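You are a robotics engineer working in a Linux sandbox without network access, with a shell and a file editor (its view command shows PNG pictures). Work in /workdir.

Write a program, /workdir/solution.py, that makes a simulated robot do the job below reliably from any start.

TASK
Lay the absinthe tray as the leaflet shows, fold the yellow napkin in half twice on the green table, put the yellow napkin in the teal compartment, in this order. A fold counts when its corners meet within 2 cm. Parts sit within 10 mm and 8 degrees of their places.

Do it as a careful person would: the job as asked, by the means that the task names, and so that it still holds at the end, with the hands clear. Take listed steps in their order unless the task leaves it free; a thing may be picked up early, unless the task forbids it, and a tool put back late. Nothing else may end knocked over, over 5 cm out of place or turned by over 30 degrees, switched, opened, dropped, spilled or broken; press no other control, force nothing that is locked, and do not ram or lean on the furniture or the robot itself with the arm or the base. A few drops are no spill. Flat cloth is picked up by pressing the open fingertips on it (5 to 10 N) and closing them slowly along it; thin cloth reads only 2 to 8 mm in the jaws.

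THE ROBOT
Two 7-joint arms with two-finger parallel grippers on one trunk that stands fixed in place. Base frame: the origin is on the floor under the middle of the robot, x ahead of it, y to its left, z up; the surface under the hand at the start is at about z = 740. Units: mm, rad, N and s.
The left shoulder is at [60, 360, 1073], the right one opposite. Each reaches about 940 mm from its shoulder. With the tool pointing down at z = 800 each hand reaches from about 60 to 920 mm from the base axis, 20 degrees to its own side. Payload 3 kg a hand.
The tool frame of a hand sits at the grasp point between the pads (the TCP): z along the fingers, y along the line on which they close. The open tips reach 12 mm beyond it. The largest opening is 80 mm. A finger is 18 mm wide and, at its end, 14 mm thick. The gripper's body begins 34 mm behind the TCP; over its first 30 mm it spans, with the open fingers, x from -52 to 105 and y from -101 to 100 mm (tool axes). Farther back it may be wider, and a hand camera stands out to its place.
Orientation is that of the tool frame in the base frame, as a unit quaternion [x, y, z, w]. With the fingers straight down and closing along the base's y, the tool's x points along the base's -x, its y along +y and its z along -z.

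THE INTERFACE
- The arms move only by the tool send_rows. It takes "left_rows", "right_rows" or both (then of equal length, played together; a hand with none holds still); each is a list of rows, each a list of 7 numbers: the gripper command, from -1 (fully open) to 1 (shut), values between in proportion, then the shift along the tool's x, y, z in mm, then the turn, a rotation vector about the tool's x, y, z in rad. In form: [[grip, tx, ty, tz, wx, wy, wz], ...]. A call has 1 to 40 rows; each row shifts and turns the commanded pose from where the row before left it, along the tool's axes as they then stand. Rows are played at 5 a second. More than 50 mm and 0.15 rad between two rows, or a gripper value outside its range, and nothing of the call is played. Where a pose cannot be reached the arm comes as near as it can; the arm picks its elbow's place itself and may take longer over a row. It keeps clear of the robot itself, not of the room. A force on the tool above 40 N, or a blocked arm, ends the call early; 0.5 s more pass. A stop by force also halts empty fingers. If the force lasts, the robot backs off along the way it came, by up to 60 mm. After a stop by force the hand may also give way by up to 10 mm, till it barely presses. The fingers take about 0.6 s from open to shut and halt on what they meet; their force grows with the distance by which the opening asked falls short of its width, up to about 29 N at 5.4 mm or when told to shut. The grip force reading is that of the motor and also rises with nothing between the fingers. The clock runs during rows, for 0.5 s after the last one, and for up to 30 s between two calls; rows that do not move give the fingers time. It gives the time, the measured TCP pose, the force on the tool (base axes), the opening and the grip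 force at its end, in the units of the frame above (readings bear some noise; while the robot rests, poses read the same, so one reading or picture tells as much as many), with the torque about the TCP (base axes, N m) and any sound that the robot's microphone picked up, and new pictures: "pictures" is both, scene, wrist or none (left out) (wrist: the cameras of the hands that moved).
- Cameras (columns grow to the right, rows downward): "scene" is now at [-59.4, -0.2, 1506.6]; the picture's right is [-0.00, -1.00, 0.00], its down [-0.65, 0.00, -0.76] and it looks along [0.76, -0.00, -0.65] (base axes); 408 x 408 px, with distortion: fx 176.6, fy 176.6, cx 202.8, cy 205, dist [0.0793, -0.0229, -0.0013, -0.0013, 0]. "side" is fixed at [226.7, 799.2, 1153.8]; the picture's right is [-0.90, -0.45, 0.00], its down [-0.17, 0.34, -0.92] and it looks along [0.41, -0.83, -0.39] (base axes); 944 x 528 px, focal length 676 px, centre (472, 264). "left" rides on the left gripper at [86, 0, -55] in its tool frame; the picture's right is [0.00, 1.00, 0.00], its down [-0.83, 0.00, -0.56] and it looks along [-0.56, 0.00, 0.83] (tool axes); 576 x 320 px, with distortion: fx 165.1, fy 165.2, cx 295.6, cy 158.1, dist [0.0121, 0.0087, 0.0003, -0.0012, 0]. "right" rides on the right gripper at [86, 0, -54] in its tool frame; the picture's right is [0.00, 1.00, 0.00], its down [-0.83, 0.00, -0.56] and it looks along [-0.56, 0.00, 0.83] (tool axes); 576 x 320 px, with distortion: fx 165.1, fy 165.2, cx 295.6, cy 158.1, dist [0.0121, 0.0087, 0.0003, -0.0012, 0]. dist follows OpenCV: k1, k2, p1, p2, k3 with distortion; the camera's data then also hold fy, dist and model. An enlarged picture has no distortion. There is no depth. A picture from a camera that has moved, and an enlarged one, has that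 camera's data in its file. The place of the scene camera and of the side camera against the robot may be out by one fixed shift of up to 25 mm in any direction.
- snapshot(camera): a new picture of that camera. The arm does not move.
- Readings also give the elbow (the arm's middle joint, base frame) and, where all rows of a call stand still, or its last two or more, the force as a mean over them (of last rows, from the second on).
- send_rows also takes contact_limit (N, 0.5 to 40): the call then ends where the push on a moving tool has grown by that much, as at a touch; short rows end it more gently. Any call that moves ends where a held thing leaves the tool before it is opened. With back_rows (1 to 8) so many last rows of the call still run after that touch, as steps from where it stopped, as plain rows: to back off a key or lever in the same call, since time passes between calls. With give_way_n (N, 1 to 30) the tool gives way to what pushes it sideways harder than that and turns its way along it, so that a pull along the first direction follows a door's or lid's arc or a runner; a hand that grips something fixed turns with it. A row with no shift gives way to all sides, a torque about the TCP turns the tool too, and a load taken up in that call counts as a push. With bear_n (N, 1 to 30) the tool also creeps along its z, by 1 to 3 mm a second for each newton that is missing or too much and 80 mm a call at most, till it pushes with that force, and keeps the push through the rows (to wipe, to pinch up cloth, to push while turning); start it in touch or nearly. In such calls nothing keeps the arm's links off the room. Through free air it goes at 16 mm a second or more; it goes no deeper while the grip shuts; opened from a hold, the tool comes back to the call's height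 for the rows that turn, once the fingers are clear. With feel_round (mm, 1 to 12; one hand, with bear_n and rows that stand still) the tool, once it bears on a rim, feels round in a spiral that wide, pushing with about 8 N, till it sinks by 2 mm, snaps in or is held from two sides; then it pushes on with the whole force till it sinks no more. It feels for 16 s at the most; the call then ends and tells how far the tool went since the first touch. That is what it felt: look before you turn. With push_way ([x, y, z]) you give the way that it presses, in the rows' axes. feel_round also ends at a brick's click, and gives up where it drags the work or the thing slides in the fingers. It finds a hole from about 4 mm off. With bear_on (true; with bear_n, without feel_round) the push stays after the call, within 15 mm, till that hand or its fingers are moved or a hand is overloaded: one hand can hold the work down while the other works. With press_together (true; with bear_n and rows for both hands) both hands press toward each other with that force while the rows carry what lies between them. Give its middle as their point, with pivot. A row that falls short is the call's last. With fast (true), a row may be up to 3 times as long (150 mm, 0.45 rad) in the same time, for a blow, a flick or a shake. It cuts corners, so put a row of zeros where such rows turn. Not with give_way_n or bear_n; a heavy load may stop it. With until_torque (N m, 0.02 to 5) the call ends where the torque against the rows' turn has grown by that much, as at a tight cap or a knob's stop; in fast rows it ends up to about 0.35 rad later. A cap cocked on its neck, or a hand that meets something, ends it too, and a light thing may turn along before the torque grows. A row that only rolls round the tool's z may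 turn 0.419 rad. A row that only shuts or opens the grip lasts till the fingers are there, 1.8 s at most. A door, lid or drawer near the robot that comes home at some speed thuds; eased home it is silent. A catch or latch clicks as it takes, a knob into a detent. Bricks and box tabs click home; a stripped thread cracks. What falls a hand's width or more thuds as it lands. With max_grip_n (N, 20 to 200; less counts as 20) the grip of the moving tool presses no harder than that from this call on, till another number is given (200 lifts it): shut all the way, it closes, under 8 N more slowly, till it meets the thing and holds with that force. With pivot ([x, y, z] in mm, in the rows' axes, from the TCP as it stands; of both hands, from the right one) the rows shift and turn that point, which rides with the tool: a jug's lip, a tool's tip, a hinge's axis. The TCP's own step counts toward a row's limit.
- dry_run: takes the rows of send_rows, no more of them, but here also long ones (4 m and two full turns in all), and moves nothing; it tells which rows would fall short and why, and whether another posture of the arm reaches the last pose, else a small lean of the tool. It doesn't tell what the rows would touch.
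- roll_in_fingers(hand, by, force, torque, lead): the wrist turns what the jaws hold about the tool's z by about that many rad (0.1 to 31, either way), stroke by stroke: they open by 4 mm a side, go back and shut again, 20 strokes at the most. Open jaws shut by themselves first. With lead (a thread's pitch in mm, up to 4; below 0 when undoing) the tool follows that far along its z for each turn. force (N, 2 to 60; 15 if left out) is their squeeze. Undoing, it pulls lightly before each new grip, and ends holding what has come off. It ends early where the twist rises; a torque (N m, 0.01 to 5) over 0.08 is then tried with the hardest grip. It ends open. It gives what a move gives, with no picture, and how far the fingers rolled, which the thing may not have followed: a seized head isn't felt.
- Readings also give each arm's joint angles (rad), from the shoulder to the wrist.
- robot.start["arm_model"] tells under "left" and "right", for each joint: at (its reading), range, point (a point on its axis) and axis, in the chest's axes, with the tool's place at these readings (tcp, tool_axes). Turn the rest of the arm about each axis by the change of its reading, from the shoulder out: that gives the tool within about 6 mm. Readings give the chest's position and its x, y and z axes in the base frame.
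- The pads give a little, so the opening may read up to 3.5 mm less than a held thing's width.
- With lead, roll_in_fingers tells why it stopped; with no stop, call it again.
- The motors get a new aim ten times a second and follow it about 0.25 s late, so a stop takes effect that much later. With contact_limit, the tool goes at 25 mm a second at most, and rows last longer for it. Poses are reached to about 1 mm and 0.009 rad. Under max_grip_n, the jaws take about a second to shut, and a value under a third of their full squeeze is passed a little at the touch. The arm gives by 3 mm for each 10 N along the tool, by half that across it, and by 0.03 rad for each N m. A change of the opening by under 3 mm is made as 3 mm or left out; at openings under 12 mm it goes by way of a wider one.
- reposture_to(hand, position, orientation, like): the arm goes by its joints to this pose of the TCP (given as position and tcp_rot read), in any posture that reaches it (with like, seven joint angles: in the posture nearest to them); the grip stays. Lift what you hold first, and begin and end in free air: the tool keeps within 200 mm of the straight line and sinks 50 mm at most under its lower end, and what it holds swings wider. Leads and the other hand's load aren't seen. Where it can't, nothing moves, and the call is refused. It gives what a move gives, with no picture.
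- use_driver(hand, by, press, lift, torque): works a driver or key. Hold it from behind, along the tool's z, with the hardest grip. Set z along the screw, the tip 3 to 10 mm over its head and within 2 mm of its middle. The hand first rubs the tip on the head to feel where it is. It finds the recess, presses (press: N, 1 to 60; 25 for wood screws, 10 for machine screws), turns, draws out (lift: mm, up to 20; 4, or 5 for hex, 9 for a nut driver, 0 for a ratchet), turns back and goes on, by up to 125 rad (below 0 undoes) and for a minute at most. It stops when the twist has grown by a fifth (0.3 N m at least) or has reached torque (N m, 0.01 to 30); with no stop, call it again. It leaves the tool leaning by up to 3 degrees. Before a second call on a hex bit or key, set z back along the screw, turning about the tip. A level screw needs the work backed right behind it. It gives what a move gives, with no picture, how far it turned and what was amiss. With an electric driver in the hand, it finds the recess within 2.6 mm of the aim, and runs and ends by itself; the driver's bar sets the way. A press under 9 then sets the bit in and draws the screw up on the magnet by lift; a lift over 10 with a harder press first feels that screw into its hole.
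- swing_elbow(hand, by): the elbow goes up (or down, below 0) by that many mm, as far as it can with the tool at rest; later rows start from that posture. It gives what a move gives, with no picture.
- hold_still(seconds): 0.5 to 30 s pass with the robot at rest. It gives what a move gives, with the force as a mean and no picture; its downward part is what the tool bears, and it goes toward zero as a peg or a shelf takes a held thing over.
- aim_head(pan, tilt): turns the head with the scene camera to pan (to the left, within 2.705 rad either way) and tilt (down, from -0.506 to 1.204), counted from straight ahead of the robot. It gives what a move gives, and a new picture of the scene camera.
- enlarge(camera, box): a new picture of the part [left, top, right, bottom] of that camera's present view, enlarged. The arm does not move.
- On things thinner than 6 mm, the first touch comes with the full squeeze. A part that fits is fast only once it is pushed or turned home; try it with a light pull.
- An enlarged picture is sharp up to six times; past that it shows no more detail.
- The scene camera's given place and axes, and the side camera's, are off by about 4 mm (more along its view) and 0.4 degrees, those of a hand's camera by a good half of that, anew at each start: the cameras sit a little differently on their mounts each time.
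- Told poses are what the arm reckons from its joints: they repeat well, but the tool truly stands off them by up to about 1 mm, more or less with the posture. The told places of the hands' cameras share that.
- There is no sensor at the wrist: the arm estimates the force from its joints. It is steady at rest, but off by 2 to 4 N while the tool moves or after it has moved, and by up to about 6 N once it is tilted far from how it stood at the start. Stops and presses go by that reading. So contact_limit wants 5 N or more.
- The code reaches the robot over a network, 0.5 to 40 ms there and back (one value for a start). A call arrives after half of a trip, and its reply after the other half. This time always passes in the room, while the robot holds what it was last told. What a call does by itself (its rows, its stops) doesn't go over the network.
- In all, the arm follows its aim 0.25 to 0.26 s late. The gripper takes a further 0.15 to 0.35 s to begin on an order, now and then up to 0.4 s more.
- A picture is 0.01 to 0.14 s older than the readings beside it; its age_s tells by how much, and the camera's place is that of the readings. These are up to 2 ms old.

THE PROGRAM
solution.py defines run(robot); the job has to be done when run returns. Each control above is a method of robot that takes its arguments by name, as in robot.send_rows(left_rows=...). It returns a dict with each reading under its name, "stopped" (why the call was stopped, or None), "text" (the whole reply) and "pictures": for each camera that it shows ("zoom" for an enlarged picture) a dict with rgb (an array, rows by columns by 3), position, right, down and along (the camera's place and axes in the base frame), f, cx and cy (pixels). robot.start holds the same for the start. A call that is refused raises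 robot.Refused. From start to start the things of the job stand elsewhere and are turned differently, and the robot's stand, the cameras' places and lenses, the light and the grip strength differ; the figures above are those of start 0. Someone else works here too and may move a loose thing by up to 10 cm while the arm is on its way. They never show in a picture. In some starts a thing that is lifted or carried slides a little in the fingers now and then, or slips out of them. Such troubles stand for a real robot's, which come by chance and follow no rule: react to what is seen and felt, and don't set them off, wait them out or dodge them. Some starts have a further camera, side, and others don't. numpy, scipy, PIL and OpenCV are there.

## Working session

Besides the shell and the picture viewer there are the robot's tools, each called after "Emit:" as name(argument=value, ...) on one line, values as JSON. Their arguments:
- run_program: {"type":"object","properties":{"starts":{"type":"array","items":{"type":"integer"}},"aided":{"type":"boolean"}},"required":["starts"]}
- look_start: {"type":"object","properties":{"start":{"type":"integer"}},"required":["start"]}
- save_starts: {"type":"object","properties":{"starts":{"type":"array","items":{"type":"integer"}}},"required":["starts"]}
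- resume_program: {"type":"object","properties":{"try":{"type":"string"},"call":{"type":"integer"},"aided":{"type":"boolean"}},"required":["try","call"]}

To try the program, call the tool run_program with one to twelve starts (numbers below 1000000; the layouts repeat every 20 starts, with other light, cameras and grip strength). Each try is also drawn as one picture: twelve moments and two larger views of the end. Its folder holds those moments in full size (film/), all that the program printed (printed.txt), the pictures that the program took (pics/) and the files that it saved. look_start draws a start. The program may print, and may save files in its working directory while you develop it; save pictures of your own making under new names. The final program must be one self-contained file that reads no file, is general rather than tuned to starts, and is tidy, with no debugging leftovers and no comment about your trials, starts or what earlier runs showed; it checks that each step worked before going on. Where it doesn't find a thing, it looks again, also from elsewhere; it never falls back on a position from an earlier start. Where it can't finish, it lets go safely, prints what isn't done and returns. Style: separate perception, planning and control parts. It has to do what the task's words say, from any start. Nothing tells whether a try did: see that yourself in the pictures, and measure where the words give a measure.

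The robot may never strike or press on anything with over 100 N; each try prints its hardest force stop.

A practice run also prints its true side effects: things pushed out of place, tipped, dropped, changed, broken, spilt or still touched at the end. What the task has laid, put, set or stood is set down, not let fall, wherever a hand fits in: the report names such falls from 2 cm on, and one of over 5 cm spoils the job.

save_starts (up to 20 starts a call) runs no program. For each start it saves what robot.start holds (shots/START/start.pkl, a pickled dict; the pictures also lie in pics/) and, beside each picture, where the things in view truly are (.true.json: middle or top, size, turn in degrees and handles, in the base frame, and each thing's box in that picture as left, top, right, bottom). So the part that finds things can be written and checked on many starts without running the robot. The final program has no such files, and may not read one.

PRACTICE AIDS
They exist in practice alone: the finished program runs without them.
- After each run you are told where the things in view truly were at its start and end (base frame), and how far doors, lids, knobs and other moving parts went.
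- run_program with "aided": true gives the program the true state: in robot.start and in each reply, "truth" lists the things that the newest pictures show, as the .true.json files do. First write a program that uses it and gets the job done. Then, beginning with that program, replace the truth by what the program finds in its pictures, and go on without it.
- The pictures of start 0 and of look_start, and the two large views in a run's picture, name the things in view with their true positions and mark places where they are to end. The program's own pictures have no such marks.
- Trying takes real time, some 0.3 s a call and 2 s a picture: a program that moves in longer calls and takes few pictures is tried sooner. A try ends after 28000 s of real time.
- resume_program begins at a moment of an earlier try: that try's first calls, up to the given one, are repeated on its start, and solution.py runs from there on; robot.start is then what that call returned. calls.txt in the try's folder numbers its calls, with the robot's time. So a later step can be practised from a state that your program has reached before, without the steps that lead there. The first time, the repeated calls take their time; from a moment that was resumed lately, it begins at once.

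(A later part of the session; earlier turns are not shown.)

View /tmp/m.png

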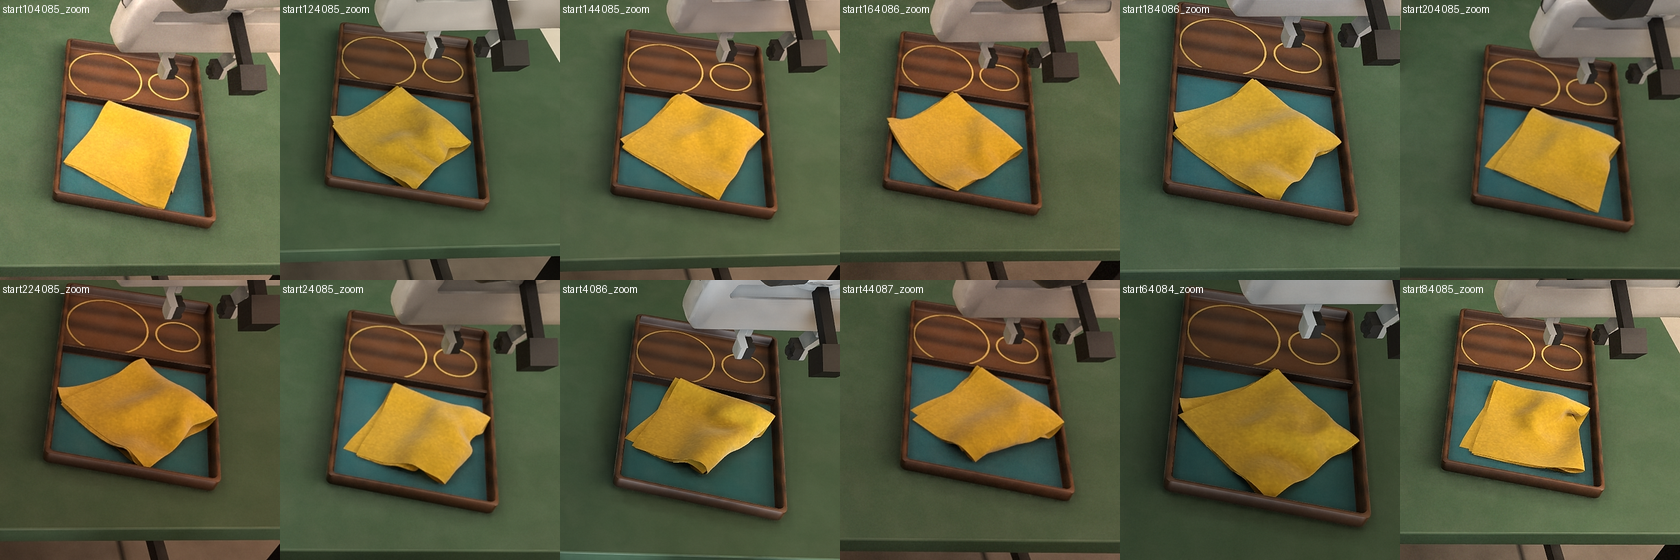

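```bash
cd /workdir; ls; ls dev; wc -l dev/lib.py; cat dev/e34.py; cat dev/run.sh
```

```text
dev
pics
runs
shots
solution.py
start0
e1.py
e10.py
e11.py
e12.py
e13.py
e14.py
e15.py
e16.py
e17.py
e18.py
e19.py
e2.py
e20.py
e21.py
e22.py
e23.py
e24.py
e25.py
e26.py
e27.py
e28.py
e29.py
e3.py
e30.py
e31.py
e32.py
e33.py
e34.py
e4.py
e5.py
e6.py
e7.py
e8.py
e9.py
hand.py
lib.py
logs.py
mont.py
off.py
run.sh
stat.py
tr.py
578 dev/lib.py
def run(robot):
    d=Dev(robot); d.zoom('scene',[650,-150,740],700); H=('left','right')
    v=variant('e34'); P=dict(rise=25,wc=46,FC=3,atC=128,atO=3,FO=7,oc=-1)
    front=d.T('table')['top'][0]-350
    fold1r(d,[front+165,0],math.radians(-45),away=True); home(d)
    log(d,'f1',V(math.pi/4),V(-math.pi/4),P=v)
    o,ex,ey=tray_frame(d); cc=o-ey*66; ob=math.radians([0,25][v%2]); u=Rz(ob)@ex
    wall=cc-u*107/math.cos(ob)
    c,l=lay7(d,*grab5(d,pics=False,**P),wall-u*170,math.atan2(u[1],u[0]))
    tip,g=closed_tip(d); n=np.cross(up,g)
    P=pinch_at(d,tip-g*30,n,80,3,753,cam=-g); log(d,'clamp',c,l,P=P)
    drag2(d,g,wall,u,cc+u*(78 if ob==0 else 85),[20,45,75][v%3])
#!/bin/bash
cat /workdir/dev/lib.py "$@" > /workdir/solution.py
```

```bash
cd /workdir; sed -n 1,420p dev/lib.py
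```

```text
import numpy as np, pickle, math, time
from scipy.spatial.transform import Rotation as Rot
def unit(v):
    v=np.asarray(v,float); return v/np.linalg.norm(v)
def Rz(a): return Rot.from_rotvec([0,0,a]).as_matrix()
DOWN=np.diag([-1.,1,-1])
def tool(yaw=0,pitch=0,roll=0):
    """yaw about base z; pitch>0 swings the fingers away from the camera side (forward at yaw 0); roll about tool x"""
    return Rz(yaw)@DOWN@Rot.from_rotvec([0,-pitch,0]).as_matrix()@Rot.from_rotvec([roll,0,0]).as_matrix()
def grip_for(w): return float(np.clip(1-w/40,-1,1))
class Dev:
    def __init__(s,robot):
        s.r=robot; s.last=robot.start; s.truth={}; s.pics=dict(robot.start.get('pictures') or {}); s.note(robot.start)
        if 'left_position' not in robot.start: s.note(robot.hold_still(seconds=0.5))
        s.g={h:(grip_for(s.last[h+'_opening']) if s.last[h+'_finger_force']<5 else 1) for h in('left','right')}
        s.n=0
    def note(s,r):
        if 'left_position' in r: s.last=r
        for t in r.get('truth') or []: s.truth[t['name']]=t
        return r
    def T(s,k):
        return [t for n,t in s.truth.items() if n.endswith(k)][0]
    def pose(s,h):
        return np.array(s.last[h+'_position']),Rot.from_quat(s.last[h+'_tcp_rot']).as_matrix()
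    def rows(s,p,R,path,g,step=45,turn=0.14,n=None):
        out=[]
        for q,Q in path:
            Q=R if Q is None else Q
            q=np.asarray(q,float)
            w=Rot.from_matrix(R.T@Q).as_rotvec()
            k=n or max(1,math.ceil(np.linalg.norm(q-p)/step),math.ceil(np.linalg.norm(w)/turn))
            d=(q-p)/k; S=Rot.from_rotvec(w/k).as_matrix()
            for i in range(k):
                out.append([g,*map(float,R.T@d),*map(float,w/k)]); R=R@S
            p=q
        return out
    def send(s,rows,quiet=False,**kw):
        n=max(len(v) for v in rows.values())
        for h in rows:
            rows[h]=rows[h]+[[rows[h][-1][0],0,0,0,0,0,0]]*(n-len(rows[h])); s.g[h]=rows[h][-1][0]
        goal={}
        for h,v in rows.items():
            p,R=s.pose(h)
            for w in v: p=p+R@w[1:4]; R=R@Rot.from_rotvec(w[4:]).as_matrix()
            goal[h]=p
        for i in range(0,n,40):
            r=s.note(s.r.send_rows(**{h+'_rows':v[i:i+40] for h,v in rows.items()},**kw))
            if r['stopped']:
                if not quiet: print('STOP',r['stopped'][:90])
                break
        if not kw and not quiet and not r['stopped']:
            for h in goal:
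                if np.linalg.norm(goal[h]-s.pose(h)[0])>4: print('SHORT',h,np.round(goal[h]-s.pose(h)[0]),[t for t in r['text'].split('\n') if 'short' in t or 'row' in t])
        return r
    def go(s,h,p,R=None,step=45,turn=0.14,**kw):
        return s.path(h,[(p,R)],step,turn,**kw)
    def path(s,h,path,step=45,turn=0.14,**kw):
        return s.send({h:s.rows(*s.pose(h),path,s.g[h],step,turn)},**kw)
    def grip(s,h,w,n=1,**kw):
        g0=s.g[h]; g1=grip_for(w)
        return s.send({h:[[float(g),0,0,0,0,0,0] for g in np.linspace(g0,g1,n+1)[1:]]},**kw)
    def state(s,h,tag=''):
        r=s.last; print(tag,h,r[h+'_position'],'F',r[h+'_contact_force'],'open',r[h+'_opening'],'gf',r[h+'_finger_force'])
    def zoom(s,cam,P,size,pic=None):
        """enlarged picture round the point P, size mm high"""
        if cam not in s.pics: s.pics[cam]=s.note(s.r.snapshot(camera=cam))['pictures'][cam]
        if cam in('left','right'):
            p,R=s.pose(cam); c=s.mount(cam); pos=p+R@c[0]; ax=R@c[1]; pic=s.pics[cam]
        else:
            pic=pic or s.pics[cam]; pos=pic['position']; ax=np.array([pic['right'],pic['down'],pic['along']]).T
        q=ax.T@(np.asarray(P)-pos); H,W=pic['rgb'].shape[:2]
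        u,v=pic['cx']+pic['f']*q[0]/q[2],pic['cy']+pic['f']*q[1]/q[2]
        hh=min(H/2,max(size/2*pic['f']/q[2],H/12)); hw=hh*W/H
        u=np.clip(u,hw,W-hw); v=np.clip(v,hh,H-hh)
        r=s.note(s.r.enlarge(camera=cam,box=[float(u-hw),float(v-hh),float(u+hw),float(v+hh)]))
        return r['pictures']['zoom']
    def mount(s,h):
        return np.array([86,0,-55.]),np.array([[0,1,0],[-.827,0,-.562],[-.562,0,.827]]).T
    def aim(s,h,cam_pos,target,yaw=0,**kw):
        """put the hand camera at cam_pos looking at target"""
        a=unit(np.asarray(target,float)-cam_pos); right=Rz(yaw)@[0,1,0]; right=unit(right-a*(a@right)); down=np.cross(a,right)
        R=np.array([right,down,a]).T@s.mount(h)[1].T
        R=Rot.from_matrix(R).as_matrix()
        return s.go(h,np.asarray(cam_pos)-R@s.mount(h)[0],R,**kw)
    def both(s,paths,step=45,turn=0.14,**kw):
        """paths: hand -> list of (p,R), equal length, kept in step"""
        cur={h:s.pose(h) for h in paths}; rows={h:[] for h in paths}
        for i in range(len(next(iter(paths.values())))):
            n=max(len(s.rows(*cur[h],[paths[h][i]],s.g[h],step,turn)) for h in paths)
            for h in paths:
                rows[h]+=s.rows(*cur[h],[paths[h][i]],s.g[h],n=n)
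                cur[h]=(np.asarray(paths[h][i][0],float),cur[h][1] if paths[h][i][1] is None else paths[h][i][1])
        return s.send(rows,**kw)
    def grips(s,hs,w,n=1,**kw):
        return s.send({h:[[float(g),0,0,0,0,0,0] for g in np.linspace(s.g[h],grip_for(w),n+1)[1:]] for h in hs},**kw)
    def still(s,hs,n,**kw):
        return s.send({h:[[s.g[h],0,0,0,0,0,0]]*n for h in hs},**kw)
    def nap(s,tag=''):
        t=s.T('napkin'); print(tag,'own',t['own_corners'],'open',t.get('lies_open'),'top',t.get('top_z')); return np.array(t['own_corners'])
up=np.array([0,0,1.])
def variant(tag):
    import os
    for i in range(99):
        try:
            os.mkdir('/tmp/var_%s_%d'%(tag,i)); return i
        except FileExistsError: pass
def clear_carafe(d,to=(800,560)):
    c=np.array(d.T('carafe')['centre']); c[2]=832; h='left'
    d.g[h]=grip_for(60); d.path(h,[(c+up*150-[60,0,0],tool()),(c+up*50,None),(c,None)])
    d.grip(h,0); d.state(h,'carafe'); q=np.array([*to,832.])
    d.path(h,[(c+up*160,None),(q+up*160,None),(q+up*20,None)]); d.go(h,q,step=5); d.grip(h,60); d.path(h,[(q+up*150,None),([600,300,1000],None)])
def pinch(d,spec,F=7,anchored=True,speed=4):
    """spec: hand -> (centre, R, w, inward unit)"""
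    H=tuple(spec)
    for h in H: d.g[h]=grip_for(spec[h][2])
    d.both({h:[(s[0]+up*70,s[1]),(s[0]+up*16,s[1])] for h,s in spec.items()})
    d.still(H,6,bear_n=F)
    rows={}
    n=int(max(s[2] for s in spec.values())/speed)
    for h,(c,R,w,inw) in spec.items():
        sh=R.T@inw*(w/2/n if anchored else 0)
        rows[h]=[[float(g),*map(float,sh),0,0,0] for g in np.linspace(d.g[h],1,n+1)[1:]]+[[1,0,0,0,0,0,0]]*2
    close_on(d,H,n*speed,F,speed)
def fold1(d,lay=-1,w=60,b=20,F=7):
    H=('left','right')
    NL,NR,FR,FL=C=np.array(d.T('napkin')['own_corners']); M=C.mean(0)
    ex=unit((FL-NL)+(FR-NR)); ey=np.cross(up,ex); yaw=math.atan2(ex[1],ex[0])
    spec={'left':((NL+FL)/2-ey*b,tool(yaw-math.pi/2),w,ex),'right':((NR+FR)/2+ey*b,tool(yaw+math.pi/2),w,ex)}
    d.both({h:[(s[0]+up*200,s[1])] for h,s in spec.items()})
    pinch(d,spec,F,anchored=False)
    P={h:d.pose(h)[0] for h in H}
    top=147
    d.both({h:[(P[h]+up*top-ex*lay*80,None),(P[h]+up*(top-50)-ex*lay*10,None),(P[h]+up*6+ex*lay*110,None)] for h in H},step=15)
    d.grips(H,30,2)
    d.both({h:[(P[h]+up*60+ex*lay*110,None),(P[h]+up*250+ey*(150 if h=='left' else -150),tool(0))] for h in H},step=40)
    return ex,ey
def spread(C):
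    return round(max(np.linalg.norm(a-b) for a in C for b in C),1)
import cv2
def yellow(pic):
    a=cv2.GaussianBlur(pic['rgb'],(0,0),1).astype('f4'); r,g,b=a[...,0],a[...,1],a[...,2]
    return ((r>g*1.05)&(g>b*1.7)&(g>r*0.55)&(r>40)).astype('u1')
def backp(pic,uv,z):
    uv=np.asarray(uv,float); x=(uv[...,0]+.5-pic['cx'])/pic['f']; y=(uv[...,1]+.5-pic['cy'])/pic['f']
    v=x[...,None]*np.array(pic['right'])+y[...,None]*np.array(pic['down'])+np.array(pic['along'])
    return np.array(pic['position'])+v*((z-pic['position'][2])/v[...,2])[...,None]
def outline(pic,z=742):
    cs,_=cv2.findContours(yellow(pic),cv2.RETR_EXTERNAL,cv2.CHAIN_APPROX_NONE)
    return backp(pic,max(cs,key=cv2.contourArea)[:,0],z)
def V(a): return np.array([math.cos(a),math.sin(a),0])
def pair_move(d,H,frames,**kw):
    """frames: list of (centre, turn from the present), both hands ride as one body"""
    P={h:d.pose(h) for h in H}; c0=sum(P[h][0] for h in H)/len(H)
    return d.both({h:[(np.asarray(c)+Rz(a)@(P[h][0]-c0),Rz(a)@P[h][1]) for c,a in frames] for h in H},**kw)
def fold1r(d,S,th,w=60,b=20,F=7,hang=172,drag=40,slant=0,delta=0,away=False):
    """lay the strip with its middle at S, crease toward the robot, turned by th"""
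    H=('left','right')
    NL,NR,FR,FL=C=np.array(d.T('napkin')['own_corners']); M=C.mean(0)
    ex=unit((FL-NL)+(FR-NR)); ey=np.cross(up,ex); yaw=math.atan2(ex[1],ex[0])
    spec={'left':((NL+FL)/2-ey*b+ex*delta,tool(yaw-math.pi/2),w,ex),'right':((NR+FR)/2+ey*b+ex*delta,tool(yaw+math.pi/2),w,ex)}
    d.both({h:[(s[0]+up*200,s[1])] for h,s in spec.items()})
    pinch(d,spec,F,anchored=False)
    c=sum(d.pose(h)[0] for h in H)/2; l=V(th) if away else -V(th); a=th-yaw
    E=np.array([*S[:2],c[2]])+l*55
    A=E-l*(140+drag)
    c=c+ex*slant
    pair_move(d,H,[(c+up*140,0),(c+up*hang,0)],step=15,quiet=True)
    pair_move(d,H,[((c+A)/2+up*hang,a/2),(A+up*hang,a)],step=20,turn=0.08)
    d.still(H,3)
    pair_move(d,H,[(A+up*140,0),(E-l*120+up*97,0),(E+up*6,0)],step=15)
    d.grips(H,30,2)
    pair_move(d,H,[(E+up*60,0),(E+up*200,0)],step=40)
def close_on(d,H,w,F,speed=4):
    n=int(w/speed)
    for k in range(3):
        r=d.send({h:[[float(g),0,0,0,0,0,0] for g in np.linspace(grip_for(d.last[h+'_opening']),1,n+1)[1:]] for h in H},bear_n=F,quiet=True)
        if not r['stopped']: break
        n=2
    for h in H: d.g[h]=1
    d.still(H,3)
def rel(C,o,a,b): return [(int(round((q-o)@a)),int(round((q-o)@b))) for q in C]
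def corners(d):
    d.zoom('scene',[620,0,740],450); return np.array(d.T('napkin')['own_corners'])
def fold2(d,near=22,far=18,F=14,w=60,po=15,pc=10,lay=1,look=False,hang=147,speed=4,wc=None):
    H=('left','right')
    C=corners(d); NL,NR,FR,FL=C
    c=unit(NL+FL-NR-FR); c[2]=0; l=np.cross(up,c); M=C.mean(0); M[2]=741   # l: open edge -> crease
    ho,hc=('right','left') if l[1]>0 else ('left','right')
    yo=math.atan2(l[1],l[0]); yc=math.atan2(-l[1],-l[0])
    d.g[ho]=grip_for(w); d.g[hc]=grip_for(wc or w)
    d.go(ho,M+up*130+l*30,tool(yo))
    O=outline(d.zoom(ho,M+l*70,260))-M; s=O[abs(O@c)<35]@l
    a,b=np.median(s[s<70]),np.median(s[s>70]); print('f1',rel(C,M,c,l),'edges %.0f %.0f'%(a,b))
    Ro=tool(yo,math.radians(po)); Rc=tool(yc,math.radians(pc))
    co=M+l*(a+near); cc=M+l*(b-far)
    d.both({ho:[(co+up*80-l*30,Ro),(co+up*60,Ro)],hc:[(cc+up*150+l*100,Rc),(cc+up*60,Rc)]})
    d.both({ho:[(co+up*18,Ro)],hc:[(cc+up*18,Rc)]},step=25)
    d.still(H,6,bear_n=F); d.zoom(ho,co,70); d.zoom(hc,cc,70)
    close_on(d,H,w,F,speed)
    d.zoom(ho,co,70); d.zoom(hc,cc,70)
    print('shut',d.last[ho+'_opening'],d.last[hc+'_opening'],[rel([p],q,c,l)[0] for p,q in zip(corners(d),C)])
    m=sum(d.pose(h)[0] for h in H)/2; u=-c*lay
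    pair_move(d,H,[(m+up*25-u*10,0)],step=12,quiet=True)
    pair_move(d,H,[(m+up*hang-u*80,0)],step=15); o=d.last[ho+'_opening'],d.last[hc+'_opening']
    if look:
        for h in(ho,hc): d.zoom(h,d.pose(h)[0]-up*60,200)
    pair_move(d,H,[(m+up*97-u*10,0),(m+up*8+u*110,0)],step=15)
    d.grips(H,30,2)
    pair_move(d,H,[(m+up*60+u*110,0)])
    d.both({'left':[([500,330,1000],tool(0))],'right':[([500,-330,1000],tool(0))]})
    d.zoom('scene',m+u*35-up*12,260); C=np.array(d.T('napkin')['own_corners']); print('up',o,'f2',rel(C,C.mean(0),c,l),'SPREAD',spread(C))
def grab2(d,near=14,far=28,F=12,w=60,po=15,pc=15,speed=4,wc=None,shift=0):
    H=('left','right')
    C=corners(d); NL,NR,FR,FL=C
    c=unit(NL+FL-NR-FR); c[2]=0; l=np.cross(up,c); M=C.mean(0); M[2]=741   # l: open edge -> crease
    l*=np.sign((np.array(d.T('napkin')['centre'])-M)@l)
    ho,hc=('right','left') if l[1]>0 else ('left','right')
    yo=math.atan2(l[1],l[0]); yc=math.atan2(-l[1],-l[0])
    d.g[ho]=grip_for(w); d.g[hc]=grip_for(wc or w)
    d.go(ho,M+up*130+l*30,tool(yo))
    O=outline(d.zoom(ho,M+l*70,260))-M; s=O[abs(O@c)<35]@l
    a,b=np.median(s[s<70]),np.median(s[s>70])
    Ro=tool(yo,math.radians(po)); Rc=tool(yc,math.radians(pc))
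    co=M+l*(a+near); cc=M+l*(b-far)+c*shift
    d.both({ho:[(co+up*80-l*30,Ro),(co+up*60,Ro)],hc:[(cc+up*150+l*100,Rc),(cc+up*60,Rc)]})
    d.both({ho:[(co+up*18,Ro)],hc:[(cc+up*18,Rc)]},step=25)
    d.still(H,6,bear_n=F); d.zoom(ho,co,70)
    close_on(d,H,w,F,speed); d.zoom(ho,co,70)
    print('edges %.0f %.0f'%(a,b),'shut',d.last[ho+'_opening'],d.last[hc+'_opening'],[rel([p],q,c,l)[0] for p,q in zip(corners(d),C)])
    return ho,hc,c,l
def report(d,tag,c,l,z=False):
    C=corners(d); m=C.mean(0)
    print(tag,' '.join(','.join('%.0f'%((q-m)@a) for a in ((c,l,up) if z else (c,l))) for q in C),'| S',spread(C))
def home(d): d.both({'left':[([500,330,1000],tool(0))],'right':[([500,-330,1000],tool(0))]})
def lay2(d,ho,hc,c,l,sgn=-1,a=110,b=110,taut=3,endz=8,verbose=True):
    H=('left','right'); m=sum(d.pose(h)[0] for h in H)/2; u=-c*sgn
    pair_move(d,H,[(m+up*25,0)],step=12,quiet=True)
    pair_move(d,H,[(m+up*175-u*a/2,0),(m+up*175-u*a,0)],step=15)
    d.both({ho:[(d.pose(ho)[0]-l*taut,None)],hc:[(d.pose(hc)[0]+l*taut,None)]},step=2);d.still(H,3)
    if verbose: report(d,'taut %.1f %.1f'%(d.last[ho+'_opening'],d.last[hc+'_opening']),c,l,True)
    pair_move(d,H,[(m+up*145-u*a,0),(m+up*100+u*(b-115),0),(m+up*endz+u*b,0)],step=15,quiet=True)
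    P={h:d.pose(h)[0] for h in H}
    d.grips(H,30,2)
    pair_move(d,H,[(m+up*60+u*b,0)],quiet=True)
    home(d); report(d,'free',c,l); d.zoom('scene',m+u*(b-75)-up*12,230)
    return P,u
def grab3(d,atO=5,atC=116,F=8,FC=None,w=60,wc=60,po=15,pc=15,speed=4,shift=5,oc=0,order=0):
    H=('left','right')
    C=corners(d); NL,NR,FR,FL=C
    c=unit(NL+FL-NR-FR); c[2]=0; l=np.cross(up,c); M=C.mean(0); M[2]=741
    l*=np.sign((np.array(d.T('napkin')['centre'])-M)@l)
    ho,hc=('right','left') if l[1]>0 else ('left','right')
    Ro=tool(math.atan2(l[1],l[0]),math.radians(po)); Rc=tool(math.atan2(-l[1],-l[0]),math.radians(pc))
    d.g[ho]=grip_for(w); d.g[hc]=grip_for(wc)
    co=M+l*atO+c*oc; cc=M+l*atC+c*(oc+shift)
    d.both({ho:[(co+up*150-l*100,Ro),(co+up*60,Ro)],hc:[(cc+up*150+l*100,Rc),(cc+up*60,Rc)]})
    d.both({ho:[(co+up*18,Ro)],hc:[(cc+up*18,Rc)]},step=25)
    if order==0:
        d.still(H,6,bear_n=F); d.zoom(ho,co,70); d.zoom(hc,cc,70); close_on(d,H,w,F,speed)
    else:
        for h in((ho,hc) if order==1 else (hc,ho)):
            f=F if h==ho else (FC or F)
            d.still((h,),6,bear_n=f); d.zoom(h,co if h==ho else cc,70); close_on(d,(h,),w if h==ho else wc,f,speed)
    d.zoom(ho,co,70); d.zoom(hc,cc,70)
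    print('shut',d.last[ho+'_opening'],d.last[hc+'_opening'],' '.join('%d,%d'%rel([p],q,c,l)[0] for p,q in zip(corners(d),C)))
    return ho,hc,c,l
def finish(d):
    d.both({'left':[([300,500,1100],tool(1.5))],'right':[([300,-500,1100],tool(-1.5))]},fast=True,step=120,turn=0.4); d.r.aim_head(pan=2.6,tilt=0)
import json
LOG=[]
def log(d,tag,c,l,**kw):
    C=corners(d); m=C.mean(0)
    LOG.append(dict(tag=tag,C=[[round(float((q-m)@a),1) for a in (c,l,up)] for q in C],S=spread(C),o=[d.last['left_opening'],d.last['right_opening']],**kw))
    json.dump(LOG,open('log.json','w'))
def nudge(d,D,n=1,rest=2,**kw):
    return d.send({h:[[d.g[h],*map(float,d.pose(h)[1].T@np.asarray(v)/n),0,0,0]]*n+[[d.g[h],0,0,0,0,0,0]]*rest for h,v in D.items()},quiet=True,**kw)
def press(d,F,zc):
    z0={h:d.pose(h)[0][2] for h in F}; D={h:z0[h]-zc+0.8 for h in F}
    nudge(d,{h:-up*D[h] for h in F},2)
    ex={h:D[h]-(z0[h]-d.pose(h)[0][2]) for h in F}
    nudge(d,{h:-up*(F[h]/2-ex[h]) for h in F})
    return {h:(d.last[h+'_position'][2],d.last[h+'_contact_force'][2]) for h in F}
def shut(d,H,speed=4,to=0):
    n=int(max(40*(1-d.g[h]) for h in H)/speed)
    r=d.send({h:[[float(g),0,0,0,0,0,0] for g in np.linspace(d.g[h],1,n+1)[1:]]+[[1,0,0,0,0,0,0]]*3 for h in H})
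    if r['stopped']: d.still(H,4)
def grab4(d,atO=0,atC=116,FO=6,FC=4,w=60,wc=60,po=15,pc=15,speed=4,shift=0,oc=0,order=0,pics=True):
    H=('left','right')
    C=corners(d); NL,NR,FR,FL=C
    c=unit(NL+FL-NR-FR); c[2]=0; l=np.cross(up,c); M=C.mean(0); M[2]=741
    l*=np.sign((np.array(d.T('napkin')['centre'])-M)@l)
    ho,hc=('right','left') if l[1]>0 else ('left','right')
    Ro=tool(math.atan2(l[1],l[0]),math.radians(po)); Rc=tool(math.atan2(-l[1],-l[0]),math.radians(pc))
    d.g[ho]=grip_for(w); d.g[hc]=grip_for(wc)
    co=M+l*atO+c*oc; cc=M+l*atC+c*(oc+shift)
    d.both({ho:[(co+up*150-l*100,Ro),(co+up*60,Ro)],hc:[(cc+up*150+l*100,Rc),(cc+up*60,Rc)]})
    d.both({ho:[(co+up*24,Ro)],hc:[(cc+up*24,Rc)]},step=25); nudge(d,{h:-up*5 for h in H})
    P=press(d,{ho:FO,hc:FC},755.2)
    if pics: d.zoom(ho,co,70)
    if order==0: shut(d,H,speed)
    else:
        for h in((ho,hc) if order==1 else (hc,ho)): shut(d,(h,),speed)
    if pics: d.zoom(ho,co,70); d.zoom(hc,cc,70)
    LOG.append(dict(tag='shut',C=[rel([p],q,c,l)[0] for p,q in zip(corners(d),C)],S=0,o=[d.last[ho+'_opening'],d.last[hc+'_opening']],press=P))
    nudge(d,{ho:up*FO/2,hc:up*FC/2},rest=0)
    return ho,hc,c,l
def grab5(d,atO=-1,atC=116,FO=3.5,FC=2.5,w=60,wc=44,po=15,pc=15,speed=4,shift=0,oc=-2,rise=0,mode='ridge',pics=True):
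    H=('left','right')
    C=corners(d); NL,NR,FR,FL=C
    c=unit(NL+FL-NR-FR); c[2]=0; l=np.cross(up,c); M=C.mean(0); M[2]=741
    l*=np.sign((np.array(d.T('napkin')['centre'])-M)@l)
    ho,hc=('right','left') if l[1]>0 else ('left','right')
    Ro=tool(math.atan2(l[1],l[0]),math.radians(po)); Rc=tool(math.atan2(-l[1],-l[0]),math.radians(pc))
    d.g[ho]=grip_for(w); d.g[hc]=grip_for(wc)
    co=M+l*atO+c*oc; cc=M+l*atC+c*(oc+shift); hi=0 if mode=='both' else 22
    d.both({ho:[(co+up*150-l*100,Ro),(co+up*60,Ro)],hc:[(cc+up*150+l*100,Rc),(cc+up*(60+hi),Rc)]})
    d.both({ho:[(co+up*24,Ro)],hc:[(cc+up*(24+hi),Rc)]},step=25); nudge(d,{h:-up*5 for h in H})
    def look():
        if pics: d.zoom(ho,co,90); d.zoom(hc,cc,90)
    if mode=='both':
        P=press(d,{ho:FO,hc:FC},755.2); look(); shut(d,H,speed); nudge(d,{ho:up*FO/2,hc:up*FC/2},rest=0)
    else:
        P=press(d,{ho:FO},755.2); shut(d,(ho,),speed)
        nudge(d,{ho:up*(FO/2+rise)},3); nudge(d,{hc:-up*hi},2); look()
        P.update(press(d,{hc:FC},755.6)); shut(d,(hc,),speed); nudge(d,{hc:up*FC/2},rest=0)
    look()
    LOG.append(dict(tag='shut',C=[rel([p],q,c,l)[0] for p,q in zip(corners(d),C)],S=0,o=[d.last[ho+'_opening'],d.last[hc+'_opening']],press=P))
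    z=d.pose(hc)[0][2]+max(rise,12); d.both({ho:[([*co[:2],z],Ro)],hc:[([*cc[:2],z],Rc)]},step=10,quiet=True)
    return ho,hc,c,l
def lay3(d,ho,hc,c,l,dirs=(1,),taut=3):
    H=('left','right'); m=sum(d.pose(h)[0] for h in H)/2; m[2]=755.5
    for k,s in enumerate(dirs):
        u=c*s; a,b=110,100
        pair_move(d,H,[(m+up*175-u*a/2,0),(m+up*175-u*a,0)],step=15)
        if k==0:
            d.both({ho:[(d.pose(ho)[0]-l*taut,None)],hc:[(d.pose(hc)[0]+l*taut,None)]},step=2);d.still(H,3); log(d,'hang',c,l)
        pair_move(d,H,[(m+up*150-u*a,0),(m+up*100+u*(b-125),0),(m+up*8+u*b,0)],step=15,quiet=True)
        log(d,'lay%+d'%s,c,l)
    m=sum(d.pose(h)[0] for h in H)/2
    d.grips(H,30,2); pair_move(d,H,[(m+up*60,0)],quiet=True); home(d); log(d,'free',c,l); d.zoom('scene',m-c*75-up*12,230)
def lay4(d,ho,hc,c,l,a=110,b=100):
    H=('left','right'); m=sum(d.pose(h)[0] for h in H)/2; m[2]=755.5; u=c
    pair_move(d,H,[(m+up*175-u*a/2,0),(m+up*175-u*a,0)],step=15); d.still(H,2)
    g0=np.linalg.norm(d.pose(ho)[0]-d.pose(hc)[0])
    nudge(d,{ho:-l*12,hc:l*12},12,rest=0,contact_limit=5)
    d.still(H,3); f=[round(float(np.dot(d.last[h+'_contact_force'],l)),1) for h in(ho,hc)]
    log(d,'hang',c,l,P=(round(np.linalg.norm(d.pose(ho)[0]-d.pose(hc)[0])-g0,1),f))
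    pair_move(d,H,[(m+up*160-u*a,0),(m+up*135+u*(65-a),0),(m+up*92+u*(b-85),0),(m+up*8+u*b,0)],step=15,quiet=True)
    log(d,'lay',c,l)
    m=sum(d.pose(h)[0] for h in H)/2
    d.grips(H,30,2); pair_move(d,H,[(m+up*60,0)],quiet=True); home(d); log(d,'free',c,l); d.zoom('scene',m-c*75-up*12,230)
def regrip(d,dist,w,F=3):
    h='right'; C=corners(d); t=C.mean(0); m=np.array(d.T('napkin')['centre']); g=m-t; g[2]=0; g=unit(g); R=tool(math.atan2(g[1],g[0]))
    d.g[h]=grip_for(w); k=t+g*205; k[2]=741
    d.go(h,k+up*130,R); O=outline(d.zoom(h,k-g*30,260),745); s=(O-t)@g; tip=O[s>s.max()-4].mean(0)
    g=tip-t; g[2]=0; g=unit(g); R=tool(math.atan2(g[1],g[0])); p=tip-g*dist; p[2]=741
    d.path(h,[(p+up*60,R),(p+up*26,R)],step=25); nudge(d,{h:-up*5}); press(d,{h:F},754.5); d.zoom(h,p,110)
    shut(d,(h,)); d.zoom(h,p,110); nudge(d,{h:up*F/2},rest=0); return g,p
def air(d,g,p,drag=25,shift=0):
    h='right'; n=np.cross(up,g); z=p*[1,1,0]+up*756
    d.path(h,[(z+up*30,None),(z+up*130-g*60,None),(z+up*215-g*120,None)],step=15,quiet=True); d.still((h,),3); log(d,'hang2',g,n)
    d.zoom('scene',z+up*100-g*120,300) ; L=175; e=z-g*shift
    d.path(h,[(e+up*(L+10)-g*(L+drag),None),(e+up*(L-25)-g*(L-35),None),(e+up*95-g*95,None),(e+up*6,None)],step=15,quiet=True)
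    d.grip(h,40,2); d.go(h,e+up*70); home(d); log(d,'air',g,n); d.zoom('scene',e-g*80-up*12,230)
def regrip2(d,dist,F=4,gap=10,turn=0,anchor=1):
    h='right'; C=corners(d); t=C.mean(0); m=np.array(d.T('napkin')['centre']); g=m-t; g[2]=0; g=unit(g); R=tool(math.atan2(g[1],g[0])+math.pi/2)
    w=dist+gap; d.g[h]=grip_for(w); k=t+g*205; k[2]=741
    d.go(h,k+up*150,R); O=outline(d.zoom(h,k-g*30,260),745); s=(O-t)@g; tip=O[s>s.max()-4].mean(0)
    g=tip-t; g[2]=0; g=unit(g); n=np.cross(up,g); g0=g
    if turn: g=Rz(math.pi/4)@g; tip=tip+np.cross(up,g)*turn
    R=tool(math.atan2(g[1],g[0])+math.pi/2); p=tip+g*(gap-w/2); p[2]=741
    d.path(h,[(p+up*60,R),(p+up*26,R)],step=25); nudge(d,{h:-up*5}); P=press(d,{h:F},754); d.zoom(h,p,110)
    k=int(w/4); sh=R.T@(-g)*(w/2/k)*anchor
    r=d.send({h:[[float(x),*map(float,sh),0,0,0] for x in np.linspace(d.g[h],1,k+1)[1:]]+[[1,0,0,0,0,0,0]]*3},quiet=True)
    if r['stopped']: d.still((h,),4)
    d.zoom(h,p,110); nudge(d,{h:up*F/2},rest=0); LOG.append(dict(tag='re',P=(P[h],d.last['right_opening'],bool(r['stopped'])))); return g0,d.pose(h)[0]
def tray_frame(d):
    t=d.T('tray'); a=math.radians(t['yaw']); return np.array([*t['centre'][:2],740.]),V(a),V(a+math.pi/2)
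def drag(d,g,via,L=120,lift=45):
    from scipy.interpolate import CubicSpline
    h='right'; p,R0=d.pose(h); z=754; o,ex,ey=tray_frame(d)
    P=np.array([p[:2]]+[v[:2] for v in via]); s=np.r_[0,np.cumsum(np.linalg.norm(np.diff(P,axis=0),axis=1))]
    Q=CubicSpline(s,P,bc_type='natural')(np.linspace(0,s[-1],int(s[-1]/12)))
    tail=p[:2]-g[:2]*L; a0=a=math.atan2(g[1],g[0]); path=[]
    for i,q in enumerate(Q[1:]):
        u=unit(q-tail); tail=q-u*L; a+=(math.atan2(u[1],u[0])-a+math.pi)%(2*math.pi)-math.pi
        r=np.r_[q,740]-o; out=max(abs(r@ex)-107,abs(r@ey)-172)
        left=np.linalg.norm(q-Q[-1])
        zz=z+min(8+4*i,np.interp(out,[40,100],[lift,15]),np.interp(left,[0,70],[14,lift]))
        path.append((np.r_[q,zz],Rz(a-a0)@R0))
    n=len(path)//3
    for k,seg in enumerate([path[:n],path[n:2*n],path[2*n:]]):
        d.path(h,seg,step=30,quiet=True); log(d,'drag%d'%k,V(a),V(a+math.pi/2)); d.zoom('scene',d.pose(h)[0],330)
    e=d.pose(h)[0]; d.grip(h,40,2); d.go(h,e+up*70); home(d); log(d,'in',V(a),V(a+math.pi/2)); d.zoom('scene',o-ey*66,260)
def regrip3(d,dist,F=5,gap=10):
    h='right'; C=corners(d); t=C.mean(0); m=np.array(d.T('napkin')['centre']); g=t-m; g[2]=0; g=unit(g); R=tool(math.atan2(-g[1],-g[0])+math.pi/2)
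    w=dist+gap; d.g[h]=grip_for(w); tip=t+g*((C-t)@g).max(); p=tip+g*(gap-w/2); p[2]=741
    d.path(h,[(p+up*100,R),(p+up*26,R)],step=25); nudge(d,{h:-up*5}); P=press(d,{h:F},753.5); d.zoom(h,p,90)
    k=int(w/4); sh=R.T@(-g)*(w/2/k)
    r=d.send({h:[[float(x),*map(float,sh),0,0,0] for x in np.linspace(d.g[h],1,k+1)[1:]]+[[1,0,0,0,0,0,0]]*3},quiet=True)
    if r['stopped']: d.still((h,),4)
    d.zoom(h,p,90); nudge(d,{h:up*F/2},rest=0); log(d,'clamp',g,np.cross(up,g),P=(P[h],d.last['right_opening'],bool(r['stopped']))); return g,d.pose(h)[0]
def regrip4(d,dist,w=80,F=3,h='right',speed=4,pitch=0):
    """side pinch at the open corners"""
    C=corners(d); t=C.mean(0); m=np.array(d.T('napkin')['centre']); g=t-m; g[2]=0; g=unit(g); n=np.cross(up,g)
    a=math.atan2(-g[1],-g[0]); R=tool(a,pitch)
    s=(C-t)@g; k=(C-t)@n; A=(s+k).max(); B=(s-k).max(); tip=t+g*(A+B)/2+n*(A-B)/2
    d.g[h]=grip_for(w); p=tip-g*dist; p[2]=741
    d.path(h,[(p+up*100,R),(p+up*26,R)],step=25); nudge(d,{h:-up*5}); P=press(d,{h:F},753); d.zoom(h,p,110)
    for k in (50,25):
        d.grip(h,k,6); d.zoom(h,p,110)
    shut(d,(h,),speed); d.zoom(h,p,110); nudge(d,{h:up*F/2},rest=0); log(d,'clamp',g,n,P=(P[h],d.last[h+'_opening'])); return g,d.pose(h)[0]
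def regrip5(d,dist=28,plough=12,mid=45,w=80,F=3,h='right',speed=4,pitch=0,pics=True):
    """side pinch at the open corners, ploughing inward"""
    C=corners(d); t=C.mean(0); m=np.array(d.T('napkin')['centre']); g=t-m; g[2]=0; g=unit(g); n=np.cross(up,g)
    a=math.atan2(-g[1],-g[0]); R=tool(a,pitch)
    s=(C-t)@g; k=(C-t)@n; A=(s+k).max(); B=(s-k).max(); tip=t+g*(A+B)/2+n*(A-B)/2
    d.g[h]=grip_for(w); p=tip-g*dist; p[2]=741
    d.path(h,[(p+up*100,R),(p+up*26,R)],step=25); nudge(d,{h:-up*5}); P=press(d,{h:F},753)
    look=lambda: d.zoom(h,p+up*10,110) if pics else 0
```

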